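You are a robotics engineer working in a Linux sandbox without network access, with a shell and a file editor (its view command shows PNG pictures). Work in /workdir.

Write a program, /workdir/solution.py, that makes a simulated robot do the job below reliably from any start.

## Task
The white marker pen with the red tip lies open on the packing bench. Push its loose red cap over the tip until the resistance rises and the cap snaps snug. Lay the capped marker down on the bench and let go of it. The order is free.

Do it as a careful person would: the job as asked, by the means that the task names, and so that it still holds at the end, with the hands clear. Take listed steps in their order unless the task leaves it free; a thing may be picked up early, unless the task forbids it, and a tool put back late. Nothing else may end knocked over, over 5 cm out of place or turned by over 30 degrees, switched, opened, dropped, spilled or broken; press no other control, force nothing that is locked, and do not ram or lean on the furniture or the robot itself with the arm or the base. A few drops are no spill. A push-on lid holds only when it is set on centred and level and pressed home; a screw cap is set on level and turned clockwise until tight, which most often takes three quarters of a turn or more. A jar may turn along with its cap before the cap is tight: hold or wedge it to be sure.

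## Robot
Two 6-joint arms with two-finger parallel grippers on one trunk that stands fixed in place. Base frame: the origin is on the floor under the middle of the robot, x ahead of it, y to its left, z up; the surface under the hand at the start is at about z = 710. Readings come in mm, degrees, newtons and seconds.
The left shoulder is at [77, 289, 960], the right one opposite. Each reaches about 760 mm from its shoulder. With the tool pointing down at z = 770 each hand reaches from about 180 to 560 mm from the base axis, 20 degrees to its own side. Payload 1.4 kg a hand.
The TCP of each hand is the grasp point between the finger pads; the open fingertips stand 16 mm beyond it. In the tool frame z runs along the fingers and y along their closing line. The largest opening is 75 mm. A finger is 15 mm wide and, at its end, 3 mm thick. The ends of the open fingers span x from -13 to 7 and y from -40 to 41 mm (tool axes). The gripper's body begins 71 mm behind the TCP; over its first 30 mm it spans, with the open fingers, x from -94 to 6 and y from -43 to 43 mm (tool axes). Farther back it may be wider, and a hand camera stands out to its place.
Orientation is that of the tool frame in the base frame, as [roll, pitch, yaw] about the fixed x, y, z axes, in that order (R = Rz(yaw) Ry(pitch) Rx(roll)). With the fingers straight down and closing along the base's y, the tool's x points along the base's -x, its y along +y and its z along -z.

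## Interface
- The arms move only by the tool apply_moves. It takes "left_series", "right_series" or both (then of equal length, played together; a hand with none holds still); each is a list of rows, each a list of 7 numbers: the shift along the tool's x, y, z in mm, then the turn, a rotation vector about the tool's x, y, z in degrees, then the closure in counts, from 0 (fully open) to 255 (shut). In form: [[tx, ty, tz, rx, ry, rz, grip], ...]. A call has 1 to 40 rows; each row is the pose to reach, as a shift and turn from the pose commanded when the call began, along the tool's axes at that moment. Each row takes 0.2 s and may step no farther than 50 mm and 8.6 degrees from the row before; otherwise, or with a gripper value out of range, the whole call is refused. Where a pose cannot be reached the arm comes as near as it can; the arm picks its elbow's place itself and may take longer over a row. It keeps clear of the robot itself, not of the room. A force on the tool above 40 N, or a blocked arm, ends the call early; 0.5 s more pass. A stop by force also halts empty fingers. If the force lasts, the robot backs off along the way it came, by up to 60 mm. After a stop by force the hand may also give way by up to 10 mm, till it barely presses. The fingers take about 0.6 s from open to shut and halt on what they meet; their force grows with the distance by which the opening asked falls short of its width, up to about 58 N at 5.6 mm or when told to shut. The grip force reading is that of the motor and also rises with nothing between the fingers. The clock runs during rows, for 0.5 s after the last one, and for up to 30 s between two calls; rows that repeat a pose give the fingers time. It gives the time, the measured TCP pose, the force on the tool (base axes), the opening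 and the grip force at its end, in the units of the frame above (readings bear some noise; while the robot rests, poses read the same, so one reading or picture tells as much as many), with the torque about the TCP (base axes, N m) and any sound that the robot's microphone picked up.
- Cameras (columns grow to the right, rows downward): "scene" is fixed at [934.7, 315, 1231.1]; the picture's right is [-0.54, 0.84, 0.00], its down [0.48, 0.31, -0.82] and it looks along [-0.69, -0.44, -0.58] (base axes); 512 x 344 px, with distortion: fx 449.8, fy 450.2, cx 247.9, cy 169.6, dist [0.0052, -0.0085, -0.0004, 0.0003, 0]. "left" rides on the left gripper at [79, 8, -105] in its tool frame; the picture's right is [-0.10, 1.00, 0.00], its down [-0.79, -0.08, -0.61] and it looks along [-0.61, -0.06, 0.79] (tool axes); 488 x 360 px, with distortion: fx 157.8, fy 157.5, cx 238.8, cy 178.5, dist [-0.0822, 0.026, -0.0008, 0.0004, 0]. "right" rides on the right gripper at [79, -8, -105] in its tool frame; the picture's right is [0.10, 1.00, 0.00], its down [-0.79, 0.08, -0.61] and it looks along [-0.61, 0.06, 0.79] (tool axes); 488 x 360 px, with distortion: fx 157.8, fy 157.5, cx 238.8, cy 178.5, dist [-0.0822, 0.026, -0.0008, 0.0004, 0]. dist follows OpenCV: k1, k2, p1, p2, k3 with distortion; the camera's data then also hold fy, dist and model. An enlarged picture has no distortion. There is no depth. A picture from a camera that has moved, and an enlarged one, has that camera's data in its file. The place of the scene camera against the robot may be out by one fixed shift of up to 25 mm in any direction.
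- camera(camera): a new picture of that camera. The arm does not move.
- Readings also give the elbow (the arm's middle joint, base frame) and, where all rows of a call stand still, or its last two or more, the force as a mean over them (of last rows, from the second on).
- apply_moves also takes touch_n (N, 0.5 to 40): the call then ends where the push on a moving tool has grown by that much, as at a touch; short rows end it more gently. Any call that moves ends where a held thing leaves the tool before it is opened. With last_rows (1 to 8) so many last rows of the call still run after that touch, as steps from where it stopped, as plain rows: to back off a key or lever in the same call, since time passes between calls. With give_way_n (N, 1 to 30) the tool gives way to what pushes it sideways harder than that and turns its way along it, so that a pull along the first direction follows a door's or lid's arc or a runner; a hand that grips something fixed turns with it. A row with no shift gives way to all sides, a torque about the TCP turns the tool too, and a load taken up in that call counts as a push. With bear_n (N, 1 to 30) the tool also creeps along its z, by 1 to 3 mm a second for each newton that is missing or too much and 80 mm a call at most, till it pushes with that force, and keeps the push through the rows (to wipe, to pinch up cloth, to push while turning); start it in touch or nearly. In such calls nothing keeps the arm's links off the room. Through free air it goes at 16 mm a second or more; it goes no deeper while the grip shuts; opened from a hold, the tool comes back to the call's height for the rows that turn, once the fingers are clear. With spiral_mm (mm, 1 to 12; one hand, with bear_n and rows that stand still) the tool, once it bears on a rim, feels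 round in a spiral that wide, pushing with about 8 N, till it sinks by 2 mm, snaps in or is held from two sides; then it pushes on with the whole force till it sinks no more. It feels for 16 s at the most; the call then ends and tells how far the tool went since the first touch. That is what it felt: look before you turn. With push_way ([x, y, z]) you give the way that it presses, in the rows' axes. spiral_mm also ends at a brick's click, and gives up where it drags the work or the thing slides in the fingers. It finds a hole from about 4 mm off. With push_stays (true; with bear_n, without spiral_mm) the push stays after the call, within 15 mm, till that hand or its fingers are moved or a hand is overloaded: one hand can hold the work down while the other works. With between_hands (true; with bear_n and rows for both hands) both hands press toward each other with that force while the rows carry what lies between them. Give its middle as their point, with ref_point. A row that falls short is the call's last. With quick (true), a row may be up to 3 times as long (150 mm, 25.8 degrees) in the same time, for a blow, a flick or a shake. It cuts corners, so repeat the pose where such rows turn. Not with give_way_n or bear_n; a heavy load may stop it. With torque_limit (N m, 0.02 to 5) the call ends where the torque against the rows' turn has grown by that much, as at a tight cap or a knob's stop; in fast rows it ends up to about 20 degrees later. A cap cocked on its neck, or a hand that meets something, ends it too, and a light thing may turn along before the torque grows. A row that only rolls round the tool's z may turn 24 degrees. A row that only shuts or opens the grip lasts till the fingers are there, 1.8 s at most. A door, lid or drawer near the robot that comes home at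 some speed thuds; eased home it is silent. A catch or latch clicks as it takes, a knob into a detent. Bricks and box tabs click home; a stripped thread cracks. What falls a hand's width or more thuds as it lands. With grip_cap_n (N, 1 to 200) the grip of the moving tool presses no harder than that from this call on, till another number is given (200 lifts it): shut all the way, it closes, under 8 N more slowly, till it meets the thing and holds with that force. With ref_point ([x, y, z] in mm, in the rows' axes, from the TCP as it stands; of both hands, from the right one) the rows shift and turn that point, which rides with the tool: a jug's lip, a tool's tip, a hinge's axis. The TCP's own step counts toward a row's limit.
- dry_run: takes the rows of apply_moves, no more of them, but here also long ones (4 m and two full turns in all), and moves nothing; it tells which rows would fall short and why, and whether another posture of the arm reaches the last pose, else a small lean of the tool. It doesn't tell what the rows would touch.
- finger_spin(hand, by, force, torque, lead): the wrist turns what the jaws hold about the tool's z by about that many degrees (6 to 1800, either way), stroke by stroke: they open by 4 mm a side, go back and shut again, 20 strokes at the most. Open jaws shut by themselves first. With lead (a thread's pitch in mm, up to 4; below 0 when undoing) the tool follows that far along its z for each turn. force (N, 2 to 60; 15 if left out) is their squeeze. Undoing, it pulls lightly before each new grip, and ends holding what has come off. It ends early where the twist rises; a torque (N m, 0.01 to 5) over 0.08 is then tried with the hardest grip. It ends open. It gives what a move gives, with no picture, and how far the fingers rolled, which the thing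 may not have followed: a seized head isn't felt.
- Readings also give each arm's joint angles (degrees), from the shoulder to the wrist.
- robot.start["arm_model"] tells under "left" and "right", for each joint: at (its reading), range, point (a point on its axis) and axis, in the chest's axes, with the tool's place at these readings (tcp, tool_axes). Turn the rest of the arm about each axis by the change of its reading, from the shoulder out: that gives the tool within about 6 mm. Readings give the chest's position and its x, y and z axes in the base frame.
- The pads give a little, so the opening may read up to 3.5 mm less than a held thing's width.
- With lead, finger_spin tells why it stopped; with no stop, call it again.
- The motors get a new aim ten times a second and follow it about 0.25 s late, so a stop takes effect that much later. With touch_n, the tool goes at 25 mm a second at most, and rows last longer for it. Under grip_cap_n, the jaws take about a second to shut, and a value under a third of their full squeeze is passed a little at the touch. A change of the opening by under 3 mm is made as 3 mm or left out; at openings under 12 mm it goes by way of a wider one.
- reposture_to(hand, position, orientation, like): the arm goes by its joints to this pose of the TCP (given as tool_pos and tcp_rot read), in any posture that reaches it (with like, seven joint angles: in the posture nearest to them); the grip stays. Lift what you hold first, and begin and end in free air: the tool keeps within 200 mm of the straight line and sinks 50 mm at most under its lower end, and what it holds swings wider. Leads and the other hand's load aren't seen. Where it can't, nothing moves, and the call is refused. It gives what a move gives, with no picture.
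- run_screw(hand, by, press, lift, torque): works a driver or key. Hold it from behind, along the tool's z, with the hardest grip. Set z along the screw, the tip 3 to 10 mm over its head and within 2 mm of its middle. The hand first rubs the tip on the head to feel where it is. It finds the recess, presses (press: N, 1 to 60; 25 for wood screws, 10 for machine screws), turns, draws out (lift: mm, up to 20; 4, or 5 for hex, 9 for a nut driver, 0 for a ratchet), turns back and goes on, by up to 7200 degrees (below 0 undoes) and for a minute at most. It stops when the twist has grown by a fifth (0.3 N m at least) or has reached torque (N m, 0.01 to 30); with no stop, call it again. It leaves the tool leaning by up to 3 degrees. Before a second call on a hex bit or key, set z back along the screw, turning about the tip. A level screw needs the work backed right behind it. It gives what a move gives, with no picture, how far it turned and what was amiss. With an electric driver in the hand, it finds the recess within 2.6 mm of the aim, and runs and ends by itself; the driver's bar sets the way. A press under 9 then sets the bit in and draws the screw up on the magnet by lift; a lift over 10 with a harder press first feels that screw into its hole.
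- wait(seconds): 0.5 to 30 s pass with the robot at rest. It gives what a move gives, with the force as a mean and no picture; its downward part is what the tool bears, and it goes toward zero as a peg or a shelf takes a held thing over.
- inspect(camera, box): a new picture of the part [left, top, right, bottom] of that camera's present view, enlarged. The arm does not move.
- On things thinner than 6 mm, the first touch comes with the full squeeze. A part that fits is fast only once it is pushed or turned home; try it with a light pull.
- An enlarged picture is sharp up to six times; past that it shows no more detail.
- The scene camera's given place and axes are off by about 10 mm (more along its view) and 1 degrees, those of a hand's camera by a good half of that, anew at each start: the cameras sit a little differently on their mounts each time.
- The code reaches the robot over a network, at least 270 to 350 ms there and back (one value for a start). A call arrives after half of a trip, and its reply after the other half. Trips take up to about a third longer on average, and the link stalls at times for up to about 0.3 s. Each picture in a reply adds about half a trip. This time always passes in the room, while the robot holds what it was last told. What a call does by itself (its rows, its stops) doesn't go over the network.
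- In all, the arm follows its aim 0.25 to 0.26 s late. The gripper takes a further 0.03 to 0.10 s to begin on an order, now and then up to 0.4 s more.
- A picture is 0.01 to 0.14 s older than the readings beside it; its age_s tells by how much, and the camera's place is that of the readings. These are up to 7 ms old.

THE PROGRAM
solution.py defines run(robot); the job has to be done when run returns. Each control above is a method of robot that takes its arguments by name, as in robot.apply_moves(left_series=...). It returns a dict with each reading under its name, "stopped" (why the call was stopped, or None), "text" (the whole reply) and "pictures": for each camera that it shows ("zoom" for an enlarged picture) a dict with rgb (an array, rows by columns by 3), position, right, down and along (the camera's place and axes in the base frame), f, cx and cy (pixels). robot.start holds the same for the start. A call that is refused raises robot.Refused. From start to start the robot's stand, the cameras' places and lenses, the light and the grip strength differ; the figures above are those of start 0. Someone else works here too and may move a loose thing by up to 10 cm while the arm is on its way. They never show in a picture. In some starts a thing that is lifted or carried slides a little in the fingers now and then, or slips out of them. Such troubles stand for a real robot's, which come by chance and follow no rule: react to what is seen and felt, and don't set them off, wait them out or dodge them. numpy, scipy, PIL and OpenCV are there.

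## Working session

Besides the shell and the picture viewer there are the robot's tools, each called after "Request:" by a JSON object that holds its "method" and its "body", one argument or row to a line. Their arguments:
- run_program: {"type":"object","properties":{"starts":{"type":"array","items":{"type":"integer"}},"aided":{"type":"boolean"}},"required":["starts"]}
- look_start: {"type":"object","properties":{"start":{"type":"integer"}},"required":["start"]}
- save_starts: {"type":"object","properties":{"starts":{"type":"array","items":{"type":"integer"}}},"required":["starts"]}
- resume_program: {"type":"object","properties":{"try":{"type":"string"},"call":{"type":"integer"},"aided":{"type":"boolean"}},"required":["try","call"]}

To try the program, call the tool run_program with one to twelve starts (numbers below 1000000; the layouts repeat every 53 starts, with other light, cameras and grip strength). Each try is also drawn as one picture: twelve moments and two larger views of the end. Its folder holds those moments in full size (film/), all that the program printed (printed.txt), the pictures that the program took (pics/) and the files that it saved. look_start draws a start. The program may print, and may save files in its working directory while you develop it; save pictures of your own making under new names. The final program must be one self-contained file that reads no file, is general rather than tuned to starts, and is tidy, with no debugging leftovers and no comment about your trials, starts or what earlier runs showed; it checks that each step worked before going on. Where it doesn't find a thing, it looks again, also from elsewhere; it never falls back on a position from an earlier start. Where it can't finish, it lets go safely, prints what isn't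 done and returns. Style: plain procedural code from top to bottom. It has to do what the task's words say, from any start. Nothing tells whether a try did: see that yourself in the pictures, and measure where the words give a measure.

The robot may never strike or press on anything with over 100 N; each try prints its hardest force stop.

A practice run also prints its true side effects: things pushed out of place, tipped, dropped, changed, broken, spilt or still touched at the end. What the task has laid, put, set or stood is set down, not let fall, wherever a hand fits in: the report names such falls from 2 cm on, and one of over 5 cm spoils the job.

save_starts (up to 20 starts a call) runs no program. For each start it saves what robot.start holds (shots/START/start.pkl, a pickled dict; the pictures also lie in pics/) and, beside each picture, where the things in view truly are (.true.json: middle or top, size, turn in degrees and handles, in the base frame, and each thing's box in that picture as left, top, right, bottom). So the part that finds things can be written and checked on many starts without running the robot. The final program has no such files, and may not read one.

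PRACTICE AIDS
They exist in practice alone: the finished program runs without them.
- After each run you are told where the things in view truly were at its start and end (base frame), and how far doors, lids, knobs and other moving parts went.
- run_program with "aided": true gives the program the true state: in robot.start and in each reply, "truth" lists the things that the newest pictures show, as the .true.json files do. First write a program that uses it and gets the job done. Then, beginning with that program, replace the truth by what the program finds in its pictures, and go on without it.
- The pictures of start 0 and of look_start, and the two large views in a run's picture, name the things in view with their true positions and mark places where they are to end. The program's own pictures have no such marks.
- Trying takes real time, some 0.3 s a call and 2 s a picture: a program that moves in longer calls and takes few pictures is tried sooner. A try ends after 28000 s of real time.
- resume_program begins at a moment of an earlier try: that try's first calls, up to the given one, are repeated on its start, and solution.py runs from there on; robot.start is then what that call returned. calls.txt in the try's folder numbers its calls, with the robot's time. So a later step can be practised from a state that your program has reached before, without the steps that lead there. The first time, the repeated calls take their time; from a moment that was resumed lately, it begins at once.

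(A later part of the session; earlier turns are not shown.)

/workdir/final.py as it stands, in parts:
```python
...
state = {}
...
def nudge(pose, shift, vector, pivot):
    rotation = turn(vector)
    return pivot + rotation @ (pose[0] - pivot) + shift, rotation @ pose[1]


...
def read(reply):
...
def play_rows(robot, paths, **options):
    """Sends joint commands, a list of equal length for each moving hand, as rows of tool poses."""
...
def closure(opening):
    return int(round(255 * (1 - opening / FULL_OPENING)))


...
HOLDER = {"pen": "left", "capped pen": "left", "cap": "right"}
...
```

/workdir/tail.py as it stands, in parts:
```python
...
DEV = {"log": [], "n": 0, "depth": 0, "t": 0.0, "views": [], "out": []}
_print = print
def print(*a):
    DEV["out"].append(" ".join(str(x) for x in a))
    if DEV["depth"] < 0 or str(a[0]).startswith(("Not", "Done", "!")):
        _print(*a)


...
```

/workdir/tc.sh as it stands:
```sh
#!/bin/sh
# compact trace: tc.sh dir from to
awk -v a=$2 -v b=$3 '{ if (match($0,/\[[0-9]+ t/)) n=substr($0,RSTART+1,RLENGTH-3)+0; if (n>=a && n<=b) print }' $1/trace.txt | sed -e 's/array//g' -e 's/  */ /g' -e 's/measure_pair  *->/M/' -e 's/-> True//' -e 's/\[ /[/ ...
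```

View /workdir/m.png

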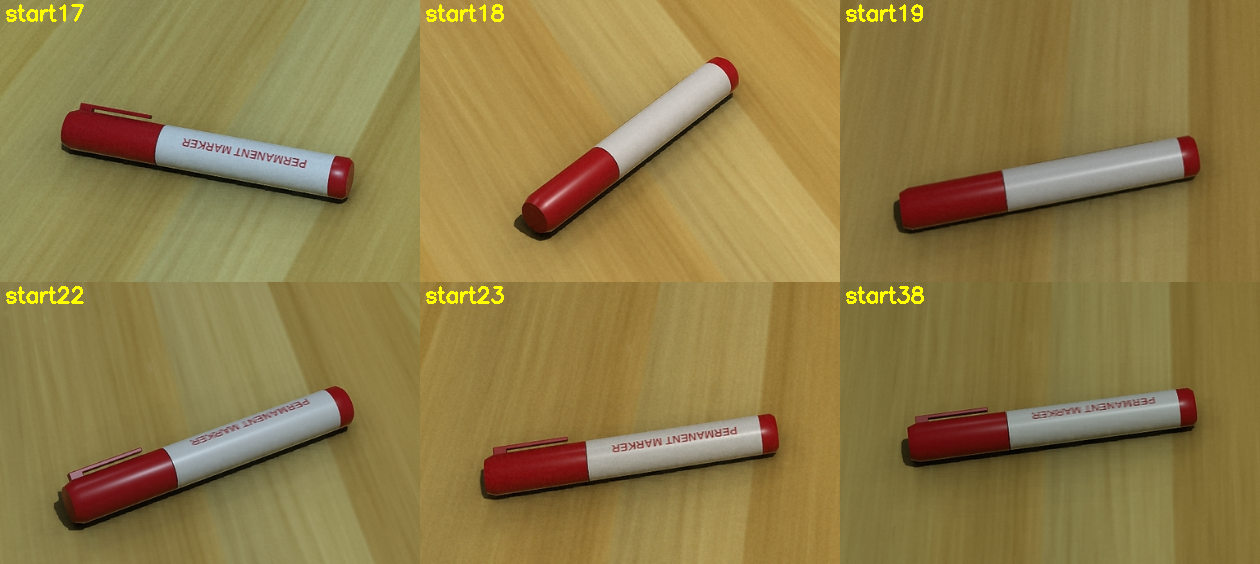

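```bash
cd /workdir && ls shots | sort -n | tr '\n' ' '; python3 - <<'E'
import pickle,glob,os
keys={}
for d in glob.glob('shots/*/start.pkl'):
    s=pickle.load(open(d,'rb')); n=int(d.split('/')[1])
    keys[n]=(tuple(s['left_tool_pos']),tuple(s['right_tool_pos']),round(s['pictures']['scene']['f'],1))
for n in sorted(keys)[:8]: print(n,keys[n])
print(len(set(v[2] for v in keys.values())),len(keys))
s=pickle.load(open('runs/013_start17/log.pkl','rb'))['start']; print(s['left_tool_pos'],s['pictures']['scene']['f'],s['pictures']['scene']['cx'],keys[17])
E
ls runs | sed 's/.*start//' | sort -n | uniq | tr '\n' ' '; cat runs/013_start17/trace.txt | cut -c1-150
```

```text
0 1 2 3 4 5 6 7 8 9 10 11 12 13 14 15 16 17 18 19 20 21 22 23 24 25 26 27 28 29 30 31 32 33 34 35 36 37 38 39 0 ((314.8, 113.1, 955.9), (368.6, -141.8, 913.3), 449.8)
1 ((288.9, 166.2, 1002.6), (318.8, -96.0, 941.0), 475.7)
2 ((305.3, 135.9, 1014.0), (307.7, -127.9, 985.7), 409.0)
3 ((301.3, 145.3, 988.7), (307.1, -130.5, 953.8), 444.3)
4 ((336.6, 206.2, 982.9), (325.1, -69.8, 912.7), 475.7)
5 ((371.5, 212.2, 944.9), (318.7, -92.3, 963.5), 475.7)
6 ((257.3, 93.2, 1009.0), (363.8, -150.1, 934.9), 429.2)
7 ((327.2, 223.0, 938.8), (266.8, -61.8, 981.2), 409.0)
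30 40
[308.7, 127.6, 967.6] 433.3 247.9 ((308.7, 127.6, 967.6), (305.7, -132.7, 994.9), 433.3)
0 1 2 3 4 5 6 7 8 9 10 11 12 13 14 15 16 17 18 19 22 23 38 [1 t0] calibrate left -> True 
[2 t0] calibrate right -> True 
[3 t4] travel right 70 -> True q [  6.5 -14.8 128.5  46.4  85.3 -12.9] F [1.8 0.7 1.4] w 74.9
[4 t7] travel left 70 -> True q [  6.2 -14.5 127.9  46.9  85.1 -13.2] F [ 3.5 -1.5  2.1] w 74.9
  [6 t7] sight scene cap -> <[428.4  23.  737.1] az34.7 el-88.4>  ov 0.95 sup 157/188
  [7 t15] travel right 60 -> True q [42.1 39.4 88.7 29.3 94.8 11.6] F [-6.5 -4.7  0.9] w 54.0
  [9 t15] sight right cap -> <[441.7  31.  749.6] az-154.9 el-85.8>  ov 0.95 sup 185/213
  [10 t21] reach right 4.0 2 -> True q [41.3 53.2 70.5 38.5 92.6 10.6] F [-4.3 -4.  -0.9] w 54.0 err [-2.4  1.9  0.3] [0.4 0.1 0.5]
  [11 t21] track right cap -> <[442.8  28.9 752. ] az-160.9 el-86.7>  ov 0.95 sup 214/247
  [12 t23] reach right 4.0 2 -> True q [40.8 55.9 73.  32.9 93.2 10.3] F [2.2 3.5 0.8] w 54.0 err [ 0.4 -1.  -3.3] [-0.5  0.   0.1]
  [13 t23] track right cap -> <[444.1  29.2 753.3] az-155.2 el-86.3>  ov 0.96 sup 202/245
  [15 t27] reach right 4.0 2 -> True q [40.8 59.  72.2 30.7 93.2 10.3] F [-3.4 -2.6  1.5] w 54.0 err [ 1.5  0.4 -0.4] [-0.1 -0.1 -0. ]
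  [16 t27] track right cap -> <[444.2  29.1 753.6] az-157.1 el-86.2>  ov 0.93 sup 171/248
  [17 t30] reach right 2.5 2 8 -> True q [40.7 58.9 72.8 30.3 92.6 10.1] F [ 3.3  4.1 -1.3] w 54.0 err [-0.3  0.2 -2.4] [0.1 0.2 0.3]
  [18 t33] set_grip right 0 40 8 -> None q [40.6 58.7 72.9 30.6 92.4 10.1] F [1.3 2.  0.3] w 16.9
  [19 t35] reach right 10 -> True q [40.6 55.6 72.1 34.6 92.4 10. ] F [-0.8  0.3 -1.6] w 16.9 err [-0.6 -0.4 -2.5] [-0.1  0.   0.1]
[19 t35] pick_up right cap -> held 
[20 t38] travel right 35 -> True q [ 26.2  27.5 119.   13.4  92.    5.6] F [ 2.4  2.1 -1.8] w 16.9
  [22 t38] sight scene pen -> <[590.7  44.2 699.8] az-89.0 el0.4>  ov 0.93 sup 139/162
  [23 t46] travel left 60 -> True q [ 19.9  61.1  61.5  26.4  54.2 -43.4] F [-5.8  1.8  2. ] w 54.0
  [25 t46] sight left pen -> <[600.3  46.8 710.3] az-91.8 el1.8>  ov 0.95 sup 87/120
  [26 t50] reach left 4.0 2 -> True q [ 21.6  68.9  52.2  25.9  52.7 -50.8] F [-6.8  3.2  0.9] w 54.0 err [1.3 0.8 0.4] [-0.1 -0.2  0.2]
  [27 t50] track left pen -> <[601.7  47.6 710.9] az-91.7 el1.7>  ov 0.93 sup 105/146
  [28 t52] reach left 4.0 2 -> True q [ 21.8  72.5  51.8  23.1  52.6 -51.4] F [-7.3  3.5  3. ] w 54.0 err [-0.7 -1.   0.2] [-0.  -0.2 -0.3]
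  [29 t52] track left pen -> <[603.7  48.3 711.6] az-91.6 el1.3>  ov 0.96 sup 114/157
  [31 t57] reach left 2.5 2 8 -> True q [ 21.7  76.1  48.8  22.4  52.8 -51.3] F [-2.   1.9  5.1] w 54.0 err [ 1.  -2.2  5.8] [-0.3 -0.2 -0.2]
  [32 t60] set_grip left 0 200 8 -> None q [ 21.7  77.   47.7  22.6  52.5 -51.3] F [-1.9  1.3  2.5] w 16.2
  [34 t64] reach left 10 -> True q [ 21.8  73.4  47.8  26.5  53.  -51.9] F [-2.3  0.  -2. ] w 16.2 err [ 0.2  0.8 -0.6] [ 0.6 -0.1 -0.2]
[34 t64] pick_up left pen -> held 
  [34 t64] plan_join  -> {left: [ 17.3  32.4 124.8 -14.1  35.  -27.3], right: [19.2 51.9 93.  25.  36.1 80.7]} 
  [35 t70] travel left 30 -> True q [ 17.7  31.9 124.9 -15.2  35.3 -26.3] F [ 1.1 -0.4  0.2] w 16.2
  [36 t77] travel right 30 -> True q [ 6.5 54.4 80.2 52.1 36.  59.5] F [-4.   0.4  1.1] w 16.9
  [39 t79] measure_pair  -> az-69.3 el12.9 az108.9 el-19.1  ov 0.97 0.82 ov 0.82 0.35 MISFIT (65.0 13.5 6.4) inhand [-0.  -5.8  6.3] -42 [-2.9  0.3 -3
    [42 t87] measure_pair  -> az-69.3 el12.7 az110.9 el-12.9  ov 0.98 0.80 ov 0.83 0.34 MISFIT (50.0 1.8 0.3) inhand [ 0.7 -5.7  5.1] -42 [-3.3  0.4 -
    [45 t92] measure_pair  -> az-69.3 el12.7 az110.9 el-12.8  ov 0.96 0.82 ov 0.83 0.34 MISFIT (38.3 0.5 0.2) inhand [ 0.2 -5.5  5.1] -42 [-3.1  0.5 -
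    [48 t97] measure_pair  -> az-69.1 el13.1 az111.6 el-13.0  ov 0.99 0.81 ov 0.73 0.34 MISFIT (13.5 0.6 0.7) inhand [ 1.3 -5.6  4.9] -43 [-3.1  0.8 -
  [48 t97] thread_on  -> az-69.1 el13.1 az111.6 el-13.0 
push 7 strayed 3.0 [array([-4.4,  6.1, -1.4]), array([ 7.4, -5.4, -1.4])] gap -1.7
push 15 strayed 3.8 [array([-3.9, 11.1, -3.2]), array([  5.2, -12.5,   2. ])] gap -5.7
push 22 strayed 5.8 [array([-8.6, 17.4, -5.1]), array([  5.1, -18.4,   3. ])] gap -8.3
push 0 strayed 1.8 [array([-0.8, -0.3, -2.9]), array([ 1.1,  0.3, -0.9])] gap 0.2
push -5 strayed 3.3 [array([ 2.6, -2.9,  1.4]), array([-1.7,  1.9, -1.1])] gap 4.3
  closed_up red [0 0 0 0 0 0 0 0 0 0 0 0 0 0 0 0 0] white [1 1 1 1 1 1 1 1 1 1 1 1 1 1 1 1 1]
    [54 t111] closed_up  -> True 
push 0 strayed 2.8 [array([0.9, 0.4, 0.4]), array([ 0.6,  0. , -1.5])] gap 0.8
  [55 t113] push_home  -> True 
  [56 t115] set_grip right 42 -> None q [18.4 53.7 92.9 24.1 29.9 80.4] F [ 1.1 -0.4 -0.7] w 42.1
  [57 t118] reach right 20 -> True q [11.8 51.6 87.6 43.7 29.8 66.7] F [-0.1  0.9 -2.2] w 42.1 err [-0.4  2.2  2. ] [-0.4  0.2  0.2]
[57 t118] join  -> True 
[58 t125] travel right 70 -> True q [  5.6 -15.3 128.9  45.8  84.7 -13. ] F [2.8 1.2 2.1] w 42.1
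  [59 t128] travel left 20 -> True q [ 21.6  74.1  48.3  25.2  52.6 -51.4] F [-1.4  0.7  1.2] w 16.2
  [60 t131] reach left 3.0 3 5 -> True q [ 21.7  76.8  47.9  22.4  52.3 -51.4] F [-5.9  2.   1.3] w 16.2 err [-0.2 -0.6 -0.1] [-0.2 -0.1 -0.1]
  [61 t133] set_grip left 42 -> None q [ 21.7  76.9  47.9  21.7  52.6 -51.5] F [-6.3  3.1  1.4] w 42.5
  [62 t136] reach left 20 -> True q [ 21.8  69.6  46.9  30.2  52.4 -51.6] F [ 9.9 -2.7 -2.3] w 42.5 err [-0.5 -0.7 -3.6] [-0.   0.2 -0.2]
  [63 t142] travel left 70 -> True q [  5.8 -14.9 128.3  46.6  84.6 -13.6] F [ 2.6 -1.3  0.6] w 42.5
[63 t142] set_down left -> True 
[65 t142] sight scene capped pen -> <[578.4  44.6 706.9] az-79.5 el0.6>  ov 0.89 sup 191/292
Done: the marker is capped and lies on the bench.
```

```bash
cd /workdir && cat > mkfaults.py <<'E'
# python3 mkfaults.py start=scenario ... : writes faults.py (practice only)
import pickle,sys
table={}
for a in sys.argv[1:]:
    n,s=a.split('=')
    table[tuple(pickle.load(open('shots/%s/start.pkl'%n,'rb'))['right_tool_pos'])]=s
open('faults.py','w').write('\n\nFAULTS = %r\n'%table+open('faults_body.py').read())
E
cat > faults_body.py <<'E'


def _drop(robot, hand, swing=0.0):
    arm = state[hand]
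    grip = arm["grip"]
    q = arm["q"] + arm["lead"]
    rows = 3 if swing else 1
    path = [q + [swing * (i + 1) / rows, 0, 0, 0, 0, 0] for i in range(rows)]
    arm["grip"] = closure(34)
    play_rows(robot, {hand: np.array(path + path[-1:] * 2)})
    arm["grip"] = grip
    play_rows(robot, {hand: np.array(path[-1:] * 6)})
    print("! FAULT drop", hand, "from", arm["pose"][0], "call", DEV["n"])


def _hook(name, before=None, after=None, match=lambda a: True, nth=1):
    f, count = globals()[name], [0]

    def g(*a, **k):
        hit = False
        if match(a):
            count[0] += 1
            hit = count[0] == nth
        if hit and before:
            before(a)
        r = f(*a, **k)
        return after(a, r) if hit and after else r
    globals()[name] = g


def _shifted(dx, dy):
    return lambda a, r: r and (r[0] + np.array([dx, dy, 0.0]), r[1])


def _slide(name, mm, degrees):
    arm = state[HOLDER[name]]
    pose = arm["holds"][name]
    arm["holds"][name] = nudge(pose, mm * pose[1][:, 2], [0, degrees, 0], np.zeros(3))


_run2 = run


def run(robot):
    scenario = FAULTS.get(tuple(robot.start["right_tool_pos"]), "")
    _print("scenario", scenario)
    for s in scenario.split("+"):
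        kind, *v = s.split(",")
        v = [float(x) for x in v]
        has = lambda name: lambda a: name in [x for x in a if isinstance(x, str)]
        if kind == "capLift":
            _hook("pick_up", after=lambda a, r, v=v: (_drop(a[0], "right", v[0]), r)[1], match=has("cap"))
        if kind == "capPark":
            _hook("pick_up", after=lambda a, r, v=v: (_drop(a[0], "right", v[0]), r)[1], match=has("pen"))
        if kind == "penLift":
            _hook("pick_up", after=lambda a, r, v=v: (_drop(a[0], "left", v[0]), r)[1], match=has("pen"))
        if kind == "capJoin":
            _hook("measure_pair", before=lambda a, v=v: _drop(a[0], "right", v[0]))
        if kind == "penJoin":
            _hook("measure_pair", before=lambda a, v=v: _drop(a[0], "left", v[0]))
        if kind == "capped":
            _hook("set_down", before=lambda a, v=v: _drop(a[0], "left", v[0]), match=lambda a: "capped pen" in state["left"]["holds"])
        if kind in ("capFar", "penFar"):
            _hook("find", after=_shifted(*v), match=has(kind[:3]))
        if kind in ("capNear", "penNear"):
            _hook("look_closer", after=_shifted(*v), match=has(kind[:3]))
        if kind in ("capSlide", "penSlide"):
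            _hook("face_each_other", before=lambda a, v=v, kind=kind: _slide(kind[:3], *v))
    _run2(robot)
E
cat > build.sh <<'E'
#!/bin/sh
cd /workdir
cat src/*.py > final.py
case "$1" in
  final) cp final.py solution.py;;
  faults) shift; python3 mkfaults.py "$@"; cat final.py tail.py faults.py > solution.py;;
  *) cat final.py tail.py > solution.py;;
esac
python3 -c "import ast;ast.parse(open('/workdir/solution.py').read())"
E
./build.sh faults 20=capLift,4 21=capJoin,0 24=penJoin,0 25=capped,0 26=capFar,-70,70+penFar,-60,-80+capPark,0 27=capNear,40,-40+penNear,-50,30+penLift,4 && tail -3 solution.py
```

```text
        if kind in ("capSlide", "penSlide"):
            _hook("face_each_other", before=lambda a, v=v, kind=kind: _slide(kind[:3], *v))
    _run2(robot)
```

Request:
{"method": "run_program", "body": {
  "starts": [20,21,24,25,26,27],
  "aided": true
}}

```text
start 20: the program ran to its end; ended at 184 s after 81 calls; force stops 0; side effects: none; picture: runs/014_start20/film.png
truly, at the start (base frame, mm): marker pen middle [601.0, -10.0, 719.0], turned 180.0 degrees; packing bench top [840.0, -105.0, 710.0], turned 180.0 degrees; marker cap middle [440.0, 29.0, 733.0], turned 180.0 degrees; paper strip middle [383.0, -315.0, 711.0], its own corners [[388.0, -296.0, 710.0], [373.0, -333.0, 710.0], [378.0, -335.0, 710.0], [393.0, -298.0, 710.0]], 100% lying open; small carton middle [403.0, -424.0, 755.0], turned -180.0 degrees; fragile label middle [265.0, -401.0, 713.0], turned -169.0 degrees; sheet end middle [309.0, -422.0, 712.0], turned to 0.0 degrees (shut -120.0, open 120.0); sheet end middle [306.0, -432.0, 712.0], turned to 0.0 degrees (shut -120.0, open 120.0); fragile label middle [175.0, -419.0, 713.0], turned -169.0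 degrees; label sheet middle [226.0, -439.0, 712.0], turned -169.0 degrees; label sheet middle [221.0, -438.0, 712.0], turned -176.0 degrees; small carton middle [522.0, -420.0, 755.0], turned 179.0 degrees; fragile label middle [268.0, -464.0, 712.0], turned -176.0 degrees; sheet end middle [309.0, -472.0, 711.0], turned to 0.0 degrees (shut -120.0, open 120.0); sheet end middle [319.0, -476.0, 710.0], turned to -0.0 degrees (shut -120.0, open 120.0); label sheet middle [224.0, -469.0, 711.0], turned -2.0 degrees
truly, at the end (base frame, mm): marker pen middle [606.0, -7.0, 719.0], turned -165.0 degrees; packing bench top [840.0, -105.0, 710.0], turned 180.0 degrees; paper strip middle [383.0, -315.0, 711.0], its own corners [[388.0, -296.0, 710.0], [373.0, -333.0, 710.0], [378.0, -335.0, 710.0], [393.0, -298.0, 710.0]], 100% lying open; small carton middle [403.0, -424.0, 755.0], turned -180.0 degrees; fragile label middle [265.0, -401.0, 713.0], turned -169.0 degrees; sheet end middle [309.0, -422.0, 712.0], turned to 0.0 degrees (shut -120.0, open 120.0); fragile label middle [280.0, -445.0, 711.0], turned -1.0 degrees; label sheet middle [226.0, -439.0, 712.0], turned -169.0 degrees; label sheet middle [221.0, -438.0, 712.0], turned -176.0 degrees; fragile label middle [175.0, -419.0, 713.0], turned -169.0 degrees; sheet end middle [319.0, -476.0, 710.0], turned to -0.0 degrees (shut -120.0, open 120.0); label sheet middle [224.0, -469.0, 711.0], turned -2.0 degrees; label sheet middle [234.0, -474.0, 710.0], turned -1.0 degrees; small carton middle [522.0, -420.0, 755.0], turned 179.0 degrees; fragile label middle [268.0, -500.0, 711.0], turned -2.0 degrees; sheet end middle [136.0, -444.0, 712.0], turned to 0.0 degrees (shut -120.0, open 120.0)
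truly, parts that move: sheet end turns from -120 (shut) to 120 (open) degrees: 0 at the start, 0 to 0 on the way, 0 at the end; sheet end turns from -120 (shut) to 120 (open) degrees: 0 at the start, 0 to 0 on the way, 0 at the end; sheet end turns from -120 (shut) to 120 (open) degrees: 0 at the start, 0 to 0 on the way, 0 at the end; sheet end turns from -120 (shut) to 120 (open) degrees: -0 at the start, -0 to -0 on the way, -0 at the end; sheet end turns from -120 (shut) to 120 (open) degrees: 0 at the start, 0 to 0 on the way, 0 at the end; sheet end turns from -120 (shut) to 120 (open) degrees: 0 at the start, 0 to 0 on the way, 0 at the end; sheet end turns from -120 (shut) to 120 (open) degrees: 0 at the start, 0 to 0 on the way, 0 at the end; packing carton right flap turns from -90 (shut) to 60 (open) degrees: 5 at the start, 5 to 5 on the way, 5 at the end
scenario capLift,4
! FAULT drop right from [415.4  55.4 772.4] call 20
! call 67 STOPPED stopped in row 6 (right hand): the arm was blocked; the commanded pose is now the measured one
Done: the marker is capped and lies on the bench.
calls 81 t 182.6 real 155
steps: pick_up/cap:held pick_up/cap:held pick_up/pen:held push_home:True join:True set_down:True measures 4

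start 21: the program ran to its end; ended at 261 s after 109 calls; force stops 0; side effects: none; picture: runs/014_start21/film.png
truly, at the start (base frame, mm): marker pen middle [651.0, -10.0, 719.0], turned 180.0 degrees; packing bench top [890.0, -105.0, 710.0], turned 180.0 degrees; paper strip middle [433.0, -315.0, 711.0], its own corners [[438.0, -296.0, 710.0], [423.0, -333.0, 710.0], [428.0, -335.0, 710.0], [443.0, -298.0, 710.0]], 100% lying open; marker cap middle [490.0, 29.0, 733.0], turned 180.0 degrees; fragile label middle [315.0, -401.0, 713.0], turned -169.0 degrees; small carton middle [453.0, -424.0, 755.0], turned -180.0 degrees; sheet end middle [359.0, -422.0, 712.0], turned to 0.0 degrees (shut -120.0, open 120.0); sheet end middle [356.0, -432.0, 712.0], turned to 0.0 degrees (shut -120.0, open 120.0); fragile label middle [225.0, -419.0, 713.0], turned -169.0 degrees; label sheet middle [276.0, -439.0, 712.0], turned -169.0 degrees; label sheet middle [271.0, -438.0, 712.0], turned -176.0 degrees; small carton middle [572.0, -420.0, 755.0], turned 179.0 degrees; fragile label middle [318.0, -464.0, 712.0], turned -176.0 degrees; sheet end middle [359.0, -472.0, 711.0], turned to 0.0 degrees (shut -120.0, open 120.0); sheet end middle [369.0, -476.0, 710.0], turned to -0.0 degrees (shut -120.0, open 120.0); label sheet middle [274.0, -469.0, 711.0], turned -2.0 degrees
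truly, at the end (base frame, mm): marker pen middle [665.0, -4.0, 719.0], turned -137.0 degrees; packing bench top [890.0, -105.0, 710.0], turned 180.0 degrees; fragile label middle [315.0, -401.0, 713.0], turned -169.0 degrees; paper strip middle [433.0, -315.0, 711.0], its own corners [[438.0, -296.0, 710.0], [423.0, -333.0, 710.0], [428.0, -335.0, 710.0], [443.0, -298.0, 710.0]], 100% lying open; sheet end middle [359.0, -422.0, 712.0], turned to 0.0 degrees (shut -120.0, open 120.0); fragile label middle [225.0, -419.0, 713.0], turned -169.0 degrees; label sheet middle [276.0, -439.0, 712.0], turned -169.0 degrees; label sheet middle [271.0, -438.0, 712.0], turned -176.0 degrees; small carton middle [453.0, -424.0, 755.0], turned -180.0 degrees; sheet end middle [356.0, -432.0, 712.0], turned to 0.0 degrees (shut -120.0, open 120.0); fragile label middle [318.0, -464.0, 712.0], turned -176.0 degrees; label sheet middle [274.0, -469.0, 711.0], turned -2.0 degrees; label sheet middle [284.0, -474.0, 710.0], turned -1.0 degrees; sheet end middle [186.0, -444.0, 712.0], turned to 0.0 degrees (shut -120.0, open 120.0); sheet end middle [359.0, -472.0, 711.0], turned to 0.0 degrees (shut -120.0, open 120.0); sheet end middle [193.0, -456.0, 712.0], turned to 0.0 degrees (shut -120.0, open 120.0)
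truly, parts that move: sheet end turns from -120 (shut) to 120 (open) degrees: 0 at the start, 0 to 0 on the way, 0 at the end; sheet end turns from -120 (shut) to 120 (open) degrees: 0 at the start, 0 to 0 on the way, 0 at the end; sheet end turns from -120 (shut) to 120 (open) degrees: 0 at the start, 0 to 0 on the way, 0 at the end; sheet end turns from -120 (shut) to 120 (open) degrees: -0 at the start, -0 to -0 on the way, -0 at the end; sheet end turns from -120 (shut) to 120 (open) degrees: 0 at the start, 0 to 0 on the way, 0 at the end; sheet end turns from -120 (shut) to 120 (open) degrees: 0 at the start, 0 to 0 on the way, 0 at the end; packing carton right flap turns from -90 (shut) to 60 (open) degrees: 5 at the start, 5 to 5 on the way, 5 at the end; sheet end turns from -120 (shut) to 120 (open) degrees: 0 at the start, 0 to 0 on the way, 0 at the end
scenario capJoin,0
! FAULT drop right from [441.  -63.4 835.8] call 40
Done: the marker is capped and lies on the bench.
calls 109 t 259.9 real 210
steps: pick_up/cap:held pick_up/pen:held join:False set_down:True pick_up/cap:held pick_up/pen:held push_home:True join:True set_down:True measures 5

start 24: the program ran to its end; ended at 229 s after 108 calls; force stops 0; side effects: none; picture: runs/014_start24/film.png
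truly, at the start (base frame, mm): marker pen middle [651.0, -10.0, 719.0], turned 180.0 degrees; marker cap middle [490.0, 29.0, 733.0], turned 180.0 degrees; paper strip middle [433.0, -315.0, 711.0], its own corners [[438.0, -296.0, 710.0], [423.0, -333.0, 710.0], [428.0, -335.0, 710.0], [443.0, -298.0, 710.0]], 100% lying open; fragile label middle [315.0, -401.0, 713.0], turned -169.0 degrees; small carton middle [453.0, -424.0, 755.0], turned -180.0 degrees; sheet end middle [359.0, -422.0, 712.0], turned to 0.0 degrees (shut -120.0, open 120.0); fragile label middle [225.0, -419.0, 713.0], turned -169.0 degrees; sheet end middle [356.0, -432.0, 712.0], turned to 0.0 degrees (shut -120.0, open 120.0); label sheet middle [276.0, -439.0, 712.0], turned -169.0 degrees; label sheet middle [271.0, -438.0, 712.0], turned -176.0 degrees; fragile label middle [318.0, -464.0, 712.0], turned -176.0 degrees; sheet end middle [186.0, -444.0, 712.0], turned to 0.0 degrees (shut -120.0, open 120.0); label sheet middle [274.0, -469.0, 711.0], turned -2.0 degrees
truly, at the end (base frame, mm): marker pen middle [384.0, 105.0, 719.0], turned -166.0 degrees; packing bench top [890.0, -105.0, 710.0], turned 180.0 degrees; fragile label middle [315.0, -401.0, 713.0], turned -169.0 degrees; paper strip middle [433.0, -315.0, 711.0], its own corners [[438.0, -296.0, 710.0], [423.0, -333.0, 710.0], [428.0, -335.0, 710.0], [443.0, -298.0, 710.0]], 100% lying open; sheet end middle [359.0, -422.0, 712.0], turned to 0.0 degrees (shut -120.0, open 120.0); fragile label middle [225.0, -419.0, 713.0], turned -169.0 degrees; label sheet middle [276.0, -439.0, 712.0], turned -169.0 degrees; label sheet middle [271.0, -438.0, 712.0], turned -176.0 degrees; sheet end middle [356.0, -432.0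, 712.0], turned to 0.0 degrees (shut -120.0, open 120.0); small carton middle [453.0, -424.0, 755.0], turned -180.0 degrees; fragile label middle [318.0, -464.0, 712.0], turned -176.0 degrees; label sheet middle [284.0, -474.0, 710.0], turned -1.0 degrees; sheet end middle [186.0, -444.0, 712.0], turned to 0.0 degrees (shut -120.0, open 120.0); sheet end middle [359.0, -472.0, 711.0], turned to 0.0 degrees (shut -120.0, open 120.0); sheet end middle [369.0, -476.0, 710.0], turned to -0.0 degrees (shut -120.0, open 120.0); marker cap middle [396.0, 54.0, 719.0], turned 14.0 degrees
truly, parts that move: sheet end turns from -120 (shut) to 120 (open) degrees: 0 at the start, 0 to 0 on the way, 0 at the end; sheet end turns from -120 (shut) to 120 (open) degrees: 0 at the start, 0 to 0 on the way, 0 at the end; sheet end turns from -120 (shut) to 120 (open) degrees: 0 at the start, 0 to 0 on the way, 0 at the end; sheet end turns from -120 (shut) to 120 (open) degrees: 0 at the start, 0 to 0 on the way, 0 at the end; sheet end turns from -120 (shut) to 120 (open) degrees: 0 at the start, 0 to 0 on the way, 0 at the end; sheet end turns from -120 (shut) to 120 (open) degrees: -0 at the start, -0 to -0 on the way, -0 at the end; packing carton right flap turns from -90 (shut) to 60 (open) degrees: 5 at the start, 5 to 5 on the way, 5 at the end; packing carton front flap turns from -90 (shut) to 60 (open) degrees: 6 at the start, 6 to 6 on the way, 6 at the end
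scenario penJoin,0
! FAULT drop left from [398.1  63.1 814.8] call 40
Done: the marker is capped and lies on the bench.
calls 108 t 227.6 real 211
steps: pick_up/cap:held pick_up/pen:held join:False pick_up/pen:held push_home:True join:True set_down:True measures 12

start 25: the program ran to its end; ended at 186 s after 86 calls; force stops 0; side effects: none; picture: runs/014_start25/film.png
truly, at the start (base frame, mm): marker pen middle [601.0, 40.0, 719.0], turned 180.0 degrees; packing bench top [840.0, -55.0, 710.0], turned 180.0 degrees; marker cap middle [440.0, 79.0, 733.0], turned 180.0 degrees; paper strip middle [383.0, -265.0, 711.0], its own corners [[388.0, -246.0, 710.0], [373.0, -283.0, 710.0], [378.0, -285.0, 710.0], [393.0, -248.0, 710.0]], 100% lying open; small carton middle [403.0, -374.0, 755.0], turned -180.0 degrees; fragile label middle [265.0, -351.0, 713.0], turned -169.0 degrees; sheet end middle [309.0, -372.0, 712.0], turned to 0.0 degrees (shut -120.0, open 120.0); sheet end middle [306.0, -382.0, 712.0], turned to 0.0 degrees (shut -120.0, open 120.0); label sheet middle [226.0, -389.0, 712.0], turned -169.0 degrees; fragile label middle [175.0, -369.0, 713.0], turned -169.0 degrees; label sheet middle [221.0, -388.0, 712.0], turned -176.0 degrees; small carton middle [522.0, -370.0, 755.0], turned 179.0 degrees; fragile label middle [268.0, -414.0, 712.0], turned -176.0 degrees; sheet end middle [309.0, -422.0, 711.0], turned to 0.0 degrees (shut -120.0, open 120.0); sheet end middle [319.0, -426.0, 710.0], turned to -0.0 degrees (shut -120.0, open 120.0); label sheet middle [224.0, -419.0, 711.0], turned -2.0 degrees
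truly, at the end (base frame, mm): marker pen middle [399.0, 54.0, 719.0], turned -161.0 degrees; packing bench top [840.0, -55.0, 710.0], turned 180.0 degrees; small carton middle [403.0, -374.0, 755.0], turned -180.0 degrees; paper strip middle [383.0, -265.0, 711.0], its own corners [[388.0, -246.0, 710.0], [373.0, -283.0, 710.0], [378.0, -285.0, 710.0], [393.0, -248.0, 710.0]], 100% lying open; fragile label middle [265.0, -351.0, 713.0], turned -169.0 degrees; sheet end middle [309.0, -372.0, 712.0], turned to 0.0 degrees (shut -120.0, open 120.0); sheet end middle [306.0, -382.0, 712.0], turned to 0.0 degrees (shut -120.0, open 120.0); label sheet middle [226.0, -389.0, 712.0], turned -169.0 degrees; label sheet middle [221.0, -388.0, 712.0], turned -176.0 degrees; fragile label middle [268.0, -414.0, 712.0], turned -176.0 degrees; sheet end middle [309.0, -422.0, 711.0], turned to 0.0 degrees (shut -120.0, open 120.0); fragile label middle [175.0, -369.0, 713.0], turned -169.0 degrees; sheet end middle [319.0, -426.0, 710.0], turned to -0.0 degrees (shut -120.0, open 120.0); label sheet middle [224.0, -419.0, 711.0], turned -2.0 degrees; label sheet middle [234.0, -424.0, 710.0], turned -1.0 degrees; fragile label middle [268.0, -450.0, 711.0], turned -2.0 degrees
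truly, parts that move: sheet end turns from -120 (shut) to 120 (open) degrees: 0 at the start, 0 to 0 on the way, 0 at the end; sheet end turns from -120 (shut) to 120 (open) degrees: 0 at the start, 0 to 0 on the way, 0 at the end; sheet end turns from -120 (shut) to 120 (open) degrees: 0 at the start, 0 to 0 on the way, 0 at the end; sheet end turns from -120 (shut) to 120 (open) degrees: -0 at the start, -0 to -0 on the way, -0 at the end; sheet end turns from -120 (shut) to 120 (open) degrees: 0 at the start, 0 to 0 on the way, 0 at the end; packing carton right flap turns from -90 (shut) to 60 (open) degrees: 5 at the start, 5 to 5 on the way, 5 at the end; sheet end turns from -120 (shut) to 120 (open) degrees: 0 at the start, 0 to 0 on the way, 0 at the end; sheet end turns from -120 (shut) to 120 (open) degrees: 0 at the start, 0 to 0 on the way, 0 at the end
scenario capped,0
! FAULT drop left from [392.3  67.7 806.4] call 60
Done: the marker is capped and lies on the bench.
calls 86 t 184.8 real 148
steps: pick_up/cap:held pick_up/pen:held push_home:True join:True set_down:False pick_up/capped:held set_down:True measures 4

start 26: the program ran to its end; ended at 216 s after 91 calls; force stops 0; side effects: none; picture: runs/014_start26/film.png
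truly, at the start (base frame, mm): marker pen middle [601.0, -10.0, 719.0], turned 180.0 degrees; packing bench top [840.0, -105.0, 710.0], turned 180.0 degrees; marker cap middle [440.0, 29.0, 733.0], turned 180.0 degrees; paper strip middle [383.0, -315.0, 711.0], its own corners [[388.0, -296.0, 710.0], [373.0, -333.0, 710.0], [378.0, -335.0, 710.0], [393.0, -298.0, 710.0]], 100% lying open; fragile label middle [265.0, -401.0, 713.0], turned -169.0 degrees; small carton middle [403.0, -424.0, 755.0], turned -180.0 degrees
truly, at the end (base frame, mm): marker pen middle [592.0, -13.0, 719.0], turned 8.0 degrees; packing bench top [840.0, -105.0, 710.0], turned 180.0 degrees; paper strip middle [383.0, -315.0, 711.0], its own corners [[388.0, -296.0, 710.0], [373.0, -333.0, 710.0], [378.0, -335.0, 710.0], [393.0, -298.0, 710.0]], 100% lying open; fragile label middle [265.0, -401.0, 713.0], turned -169.0 degrees; small carton middle [403.0, -424.0, 755.0], turned -180.0 degrees; sheet end middle [309.0, -422.0, 712.0], turned to 0.0 degrees (shut -120.0, open 120.0); sheet end middle [306.0, -432.0, 712.0], turned to 0.0 degrees (shut -120.0, open 120.0); label sheet middle [226.0, -439.0, 712.0], turned -169.0 degrees; label sheet middle [221.0, -438.0, 712.0], turned -176.0 degrees; fragile label middle [175.0, -419.0, 713.0], turned -169.0 degrees; fragile label middle [268.0, -464.0, 712.0], turned -176.0 degrees; sheet end middle [309.0, -472.0, 711.0], turned to 0.0 degrees (shut -120.0, open 120.0); sheet end middle [319.0, -476.0, 710.0], turned to -0.0 degrees (shut -120.0, open 120.0); label sheet middle [224.0, -469.0, 711.0], turned -2.0 degrees; label sheet middle [234.0, -474.0, 710.0], turned -1.0 degrees; fragile label middle [268.0, -500.0, 711.0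], turned -2.0 degrees
truly, parts that move: sheet end turns from -120 (shut) to 120 (open) degrees: 0 at the start, 0 to 0 on the way, 0 at the end; sheet end turns from -120 (shut) to 120 (open) degrees: 0 at the start, 0 to 0 on the way, 0 at the end; sheet end turns from -120 (shut) to 120 (open) degrees: -0 at the start, -0 to -0 on the way, -0 at the end; sheet end turns from -120 (shut) to 120 (open) degrees: 0 at the start, 0 to 0 on the way, 0 at the end; sheet end turns from -120 (shut) to 120 (open) degrees: 0 at the start, 0 to 0 on the way, 0 at the end; packing carton right flap turns from -90 (shut) to 60 (open) degrees: 5 at the start, 5 to 5 on the way, 5 at the end; sheet end turns from -120 (shut) to 120 (open) degrees: 0 at the start, 0 to 0 on the way, 0 at the end; packing carton front flap turns from -90 (shut) to 60 (open) degrees: 6 at the start, 6 to 6 on the way, 6 at the end
scenario capFar,-70,70+penFar,-60,-80+capPark,0
! FAULT drop right from [ 390.1 -138.3  781.3] call 29
Done: the marker is capped and lies on the bench.
calls 91 t 214.7 real 170
steps: pick_up/cap:held pick_up/pen:missed pick_up/cap:held pick_up/pen:held push_home:True join:True set_down:True measures 4

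start 27: the program ran to its end; ended at 192 s after 84 calls; force stops 0; side effects: none; picture: runs/014_start27/film.png
truly, at the start (base frame, mm): marker pen middle [601.0, 40.0, 719.0], turned 180.0 degrees; packing bench top [840.0, -55.0, 710.0], turned 180.0 degrees; marker cap middle [440.0, 79.0, 733.0], turned 180.0 degrees; paper strip middle [383.0, -265.0, 711.0], its own corners [[388.0, -246.0, 710.0], [373.0, -283.0, 710.0], [378.0, -285.0, 710.0], [393.0, -248.0, 710.0]], 100% lying open; fragile label middle [265.0, -351.0, 713.0], turned -169.0 degrees; small carton middle [403.0, -374.0, 755.0], turned -180.0 degrees; sheet end middle [309.0, -372.0, 712.0], turned to 0.0 degrees (shut -120.0, open 120.0); fragile label middle [175.0, -369.0, 713.0], turned -169.0 degrees; sheet end middle [306.0, -382.0, 712.0], turned to 0.0 degrees (shut -120.0, open 120.0); label sheet middle [226.0, -389.0, 712.0], turned -169.0 degrees; label sheet middle [221.0, -388.0, 712.0], turned -176.0 degrees; fragile label middle [268.0, -414.0, 712.0], turned -176.0 degrees; sheet end middle [136.0, -394.0, 712.0], turned to 0.0 degrees (shut -120.0, open 120.0)
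truly, at the end (base frame, mm): marker pen middle [606.0, 39.0, 719.0], turned -166.0 degrees; packing bench top [840.0, -55.0, 710.0], turned 180.0 degrees; small carton middle [403.0, -374.0, 755.0], turned -180.0 degrees; fragile label middle [265.0, -351.0, 713.0], turned -169.0 degrees; paper strip middle [383.0, -265.0, 711.0], its own corners [[388.0, -246.0, 710.0], [373.0, -283.0, 710.0], [378.0, -285.0, 710.0], [393.0, -248.0, 710.0]], 100% lying open; sheet end middle [309.0, -372.0, 712.0], turned to 0.0 degrees (shut -120.0, open 120.0); sheet end middle [306.0, -382.0, 712.0], turned to 0.0 degrees (shut -120.0, open 120.0); label sheet middle [226.0, -389.0, 712.0], turned -169.0 degrees; label sheet middle [221.0, -388.0, 712.0], turned -176.0 degrees; fragile label middle [268.0, -414.0, 712.0], turned -176.0 degrees; sheet end middle [309.0, -422.0, 711.0], turned to 0.0 degrees (shut -120.0, open 120.0); fragile label middle [175.0, -369.0, 713.0], turned -169.0 degrees; sheet end middle [319.0, -426.0, 710.0], turned to -0.0 degrees (shut -120.0, open 120.0); label sheet middle [224.0, -419.0, 711.0], turned -2.0 degrees; label sheet middle [234.0, -424.0, 710.0], turned -1.0 degrees; fragile label middle [268.0, -450.0, 711.0], turned -2.0 degrees
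truly, parts that move: sheet end turns from -120 (shut) to 120 (open) degrees: 0 at the start, 0 to 0 on the way, 0 at the end; sheet end turns from -120 (shut) to 120 (open) degrees: 0 at the start, 0 to 0 on the way, 0 at the end; sheet end turns from -120 (shut) to 120 (open) degrees: 0 at the start, 0 to 0 on the way, 0 at the end; sheet end turns from -120 (shut) to 120 (open) degrees: 0 at the start, 0 to 0 on the way, 0 at the end; sheet end turns from -120 (shut) to 120 (open) degrees: -0 at the start, -0 to -0 on the way, -0 at the end; packing carton right flap turns from -90 (shut) to 60 (open) degrees: 5 at the start, 5 to 5 on the way, 5 at the end; sheet end turns from -120 (shut) to 120 (open) degrees: 0 at the start, 0 to 0 on the way, 0 at the end; sheet end turns from -120 (shut) to 120 (open) degrees: 0 at the start, 0 to 0 on the way, 0 at the end
scenario capNear,40,-40+penNear,-50,30+penLift,4
! FAULT drop left from [531.7  48.4 773.9] call 37
Done: the marker is capped and lies on the bench.
calls 84 t 190.6 real 157
steps: pick_up/cap:missed pick_up/cap:held pick_up/pen:missed pick_up/pen:held push_home:True join:True set_down:True measures 4
```

```bash
cd /workdir && echo == 20; ./tc.sh runs/014_start20 20 38 170; ./tc.sh runs/014_start20 48 72 230; echo == 24;  ./tc.sh runs/014_start24 58 98 250
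```

```text
== 20
[21 t45] travel right 70  q [6.3 -15.2 128.6 46.7 85.3 -12.9] F [0.3 0.5 0.9] w 0.0
 [23 t45] sight scene cap -> <[366.9 -22.3 720.8] az50.5 el-2.3> ov 0.98 sup 109/156 | pen [601.0, -10.0, 719.0] y180.0 t90 | cap [418.0, 8.0, 719.0] y138.0 t90
 [24 t53] travel right 60  q [42.9 45.5 74.8 54.7 89.4 -7.1] F [-4. -3.9 0. ] w 54.4
 [26 t53] sight right cap -> <[395.6 -6.1 722.5] az45.3 el-2.6> ov 0.92 sup 174/211 | pen [601.0, -10.0, 719.0] y180.0 t90 | cap [418.0, 8.0, 719.0] y138.0 t90
 [28 t61] reach right 4.0 2  q [41.6 58.4 62.7 53.9 89.8 -3.6] F [5.3 4. -1.9] w 54.4 err [-1.9 -2.3 -3.9] [-0.3 0.2 -0.1]
 [29 t61] track right cap -> <[399.1 -4.7 717.8] az44.7 el2.5> ov 0.99 sup 190/248 | pen [601.0, -10.0, 719.0] y180.0 t90 | cap [418.0, 8.0, 719.0] y138.0 t90
 [30 t63] reach right 4.0 2  q [41.1 56.7 72.3 40.8 88.9 -3.5] F [3.8 4.1 -1.9] w 54.4 err [-0.3 -1. 2.1] [0.1 0.5 -0. ]
 [31 t63] track right cap -> <[400.2 -3.3 715.7] az44.7 el4.0> ov 0.98 sup 191/246 | pen [601.0, -10.0, 719.0] y180.0 t90 | cap [418.0, 8.0, 719.0] y138.0 t90
 [33 t68] reach right 2.5 2 8  q [41.3 58.3 75.3 33.9 89.2 -3.3] F [1.1 0.7 5.9] w 54.4 err [1.6 1.4 4.8] [0.4 -0.3 -0. ]
 [34 t71] set_grip right 0 40 8 -> None q [41.3 58.4 75.3 33.7 88. -3.1] F [-0.6 -0.9 5. ] w 19.4
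 [35 t73] reach right 10  q [41.4 55.8 75.3 36.8 88.5 -3.2] F [0. 0.8 -2.5] w 19.4 err [-1.2 -2.5 -9.4] [-0.6 -0.1 -0. ]
[35 t73] pick_up right cap -> held 
[36 t76] travel right 35  q [26.2 27. 119.6 13.3 92.9 5.7] F [0.1 0.5 -0.5] w 19.4
 [38 t76] sight scene pen -> <[564.6 39.3 714.4] az-88.2 el2.0> ov 0.93 sup 146/178 | pen [601.0, -10.0, 719.0] y180.0 t90 | cap [390.0, -144.0, 775.0] y-39.0 t98
 [48 t98] set_grip left 0 200 8 -> None q [22.5 73.3 54.1 17.3 55.9 -45.4] F [-5.5 0.8 2.9] w 16.6
 [50 t101] reach left 10  q [22.4 69.1 55.5 20.5 55.9 -45.4] F [12.3 -5.8 -3. ] w 16.6 err [-2.4 1.8 -0.8] [0.2 0.4 0. ]
[50 t101] pick_up left pen -> held 
 [50 t101] plan_join -> {left: [15.1 53. 75.9 44.9 35.5 -36.6], right: [44.7 40. 125.7 -45. 102.8 -77.5]} 
 [51 t108] travel left 30  q [15.3 52.6 76.2 44.1 35.8 -36.1] F [1.7 -0.7 -2. ] w 16.6
 [52 t115] travel right 30  q [29.4 37.6 132.9 -50.3 89.2 -84.9] F [0.7 0.4 2.6] w 19.4
 [55 t117] M az-68.7 el-4.2 az106.5 el-1.8 ov 0.86 0.82 ov 0.86 0.67 MISFIT (74.4 4.5 7.7) inhand [2.9 0.6 5.9] -42 [11.6 1.4 7.3] -78 F [-3.8 -1.1 1.7] TRUEGAP 76.9
 [58 t127] M az-70.8 el-6.8 az111.3 el4.3 ov 0.90 0.77 ov 0.89 0.65 MISFIT (49.7 3.2 3.3) inhand [2.5 0.3 3.7] -39 [11.2 1.4 7.1] -78 F [-2. -1.3 2.9] TRUEGAP 50.6
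 [61 t132] M az-71.0 el-7.1 az109.2 el6.7 ov 0.93 0.75 ov 0.90 0.65 MISFIT (38.4 1.8 0.5) inhand [3.5 0.3 3.1] -39 [11.3 1.5 7.2] -78 F [-1.4 -1.2 2.4] TRUEGAP 38.7
 [64 t138] M az-71.0 el-6.2 az108.4 el6.9 ov 0.82 0.81 ov 0.80 0.65 MISFIT (15.2 1.2 0.9) inhand [4.8 0.6 3.4] -40 [11.5 1.5 6.9] -77 F [-1.9 -2.6 2.1] TRUEGAP 15.9
 [64 t138] thread_on -> az-71.0 el-6.2 az108.4 el6.9 
push 7 strayed 4.2 [([-10.4, 6.2, 0.9]), ([2.1, -7.6, -1.7])] gap -6.3
push 15 strayed 7.1 [([-3.9, 11.9, 0.6]), ([6.2, -13.9, -3.3])] gap -12.3
! call 67 STOPPED stopped in row 6 (right hand): the arm was blocked; the commanded pose is now the measured one
push 22 strayed 7.5 [([1.3, 1.7, 0.3]), ([-1.5, -0.9, 0.9])] gap -3.6
push 0 strayed 2.7 [([-5.6, 0.6, 0.9]), ([-2.5, -0.9, -0.7])] gap -0.8
push -5 strayed 5.2 [([-0.9, -2.9, -0.6]), ([-2.8, 4.2, 0.4])] gap 5.0
 closed_up red [0 0 0 0 0 0 0 0 0 0 0 0 0 0 0 0 0] white [1 1 1 1 1 1 1 1 1 1 1 1 1 1 1 1 1]
 [70 t152] closed_up  TRUEGAP 0.1
push 0 strayed 3.3 [([-3.9, -0.1, -0.3]), ([-1.5, -0.8, -0.2])] gap -1.5
 [71 t155] push_home  
 [72 t157] set_grip right 42 -> None q [42.6 40.8 126.4 -49.8 93.6 -74.1] F [-0.7 -0.9 -0.3] w 42.5
== 24
 [58 t132] travel right 30  q [5.8 55.4 77.8 55.3 37.2 58.2] F [-4.6 0.5 1.3] w 17.1
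 [61 t134] M az-69.1 el13.7 az109.9 el-16.7 ov 0.83 0.94 ov 0.96 0.61 MISFIT (64.2 4.7 3.1) 1view inhand [1.5 -2.8 9.5] -42 [0.1 0.1 5.8] 21 F [5.7 -0.3 -1.7] TRUEGAP 82.4
 [64 t141] M az-68.4 el13.1 az110.8 el-13.6 ov 0.85 0.92 ov 0.08 0.00 MISFIT (51.3 3.8 1.0) 1view inhand [3.9 -2.2 8.1] -41 [0.1 0.2 6.2] 21 F [-3.5 0.4 2. ] TRUEGAP 67.4
 [67 t146] M az-67.8 el12.4 az111.1 el-14.1 ov 0.88 0.88 ov 0.12 0.00 MISFIT (44.1 5.7 2.0) 1view inhand [8.9 -0.1 5.5] -41 [1. 0.2 4.7] 20 F [-3.1 -1.3 3. ] TRUEGAP 53.8
 [70 t151] M az-66.8 el13.0 az112.3 el-12.0 ov 0.98 0.91 ov 0.00 0.00 MISFIT (45.8 10.7 1.3) 1view inhand [22.2 4.4 4. ] -42 [0.3 0.2 5.8] 21 F [-0.2 0.4 1.2] TRUEGAP 46.2
 [73 t156] M az-66.1 el11.4 az113.1 el-12.3 ov 0.99 0.91 ov 0.00 0.00 MISFIT (47.8 4.6 1.2) 1view inhand [21.5 5.1 4.2] -40 [0.5 0.1 5.5] 21 F [-4.2 1.6 1.4] TRUEGAP 46.9
 [76 t160] M az-65.8 el10.9 az113.7 el-12.5 ov 0.98 0.91 ov 0.52 0.00 MISFIT (39.7 4.4 1.7) 1view inhand [21.6 4.7 0.9] -40 [0.9 0.1 5.2] 20 F [1.7 -0.5 -0.5] TRUEGAP 37.9
 [79 t166] M az-64.5 el9.4 az112.9 el-12.0 ov 0.98 0.90 ov 0.10 0.00 MISFIT (32.6 4.8 3.7) 1view inhand [23.1 5.9 -0.1] -39 [1.1 0.1 4.9] 20 F [0.7 -4.1 -1. ] TRUEGAP 30.0
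 [82 t171] M az-65.1 el9.9 az117.0 el-8.4 ov 0.99 0.86 ov 0.01 0.03 MISFIT (30.8 5.4 2.5) 1view inhand [20.7 5.6 1.3] -39 [0.9 0.2 5. ] 20 F [-4.7 0.3 0.9] TRUEGAP 28.1
 [85 t176] M az-65.4 el10.4 az115.6 el-8.5 ov 0.95 0.87 ov 0.30 0.02 MISFIT (47.8 2.5 2.2) 1view inhand [20.5 5.5 1.7] -40 [0. 0.2 6.2] 21 F [4.2 0.9 -2.4] TRUEGAP 46.9
 [88 t180] M az-65.1 el10.1 az114.2 el-11.1 ov 0.96 0.85 ov 0.37 0.00 MISFIT (40.3 1.2 1.2) 1view inhand [22.6 4.7 0.6] -39 [0.9 0.2 4.8] 20 F [-0.1 -1.1 -1.1] TRUEGAP 37.5
 [91 t185] M az-65.4 el10.5 az114.4 el-10.3 ov 0.99 0.86 ov 0.00 0.00 MISFIT (14.1 2.2 0.3) 1view inhand [22.8 6.8 0.7] -40 [1.1 0.2 4.7] 20 F [-1. -0.5 0.8] TRUEGAP 11.8
 [91 t185] thread_on -> az-65.4 el10.5 az114.4 el-10.3 
push 7 strayed 4.4 [([-2.1, 5.5, -1.5]), ([3.8, -7.5, 1.3])] gap 0.4
push 15 strayed 4.6 [([-6. , 12.5, -3.2]), ([4. , -13.2, 3.4])] gap -2.9
push 22 strayed 6.1 [([-6.9, 18.3, -4.8]), ([4.6, -18.8, 4.2])] gap -5.7
push 0 strayed 2.0 [([0.8, 0.8, 1.3]), ([-1.9, -0.9, 0.6])] gap 2.9
push -5 strayed 4.7 [([2.9, -4. , 0.6]), ([0. , 3.8, -1.5])] gap 7.9
 closed_up red [0 0 0 0 0 0 0 0 0 0 0 0 0 0 0 0 0] white [1 1 1 1 1 1 1 1 1 1 1 1 1 1 1 1 1]
 [97 t199] closed_up  TRUEGAP -0.3
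push 0 strayed 3.0 [([0.5, -0.4, -1.1]), ([3.8, -0.4, -2.3])] gap 3.3
 [98 t201] push_home  
```

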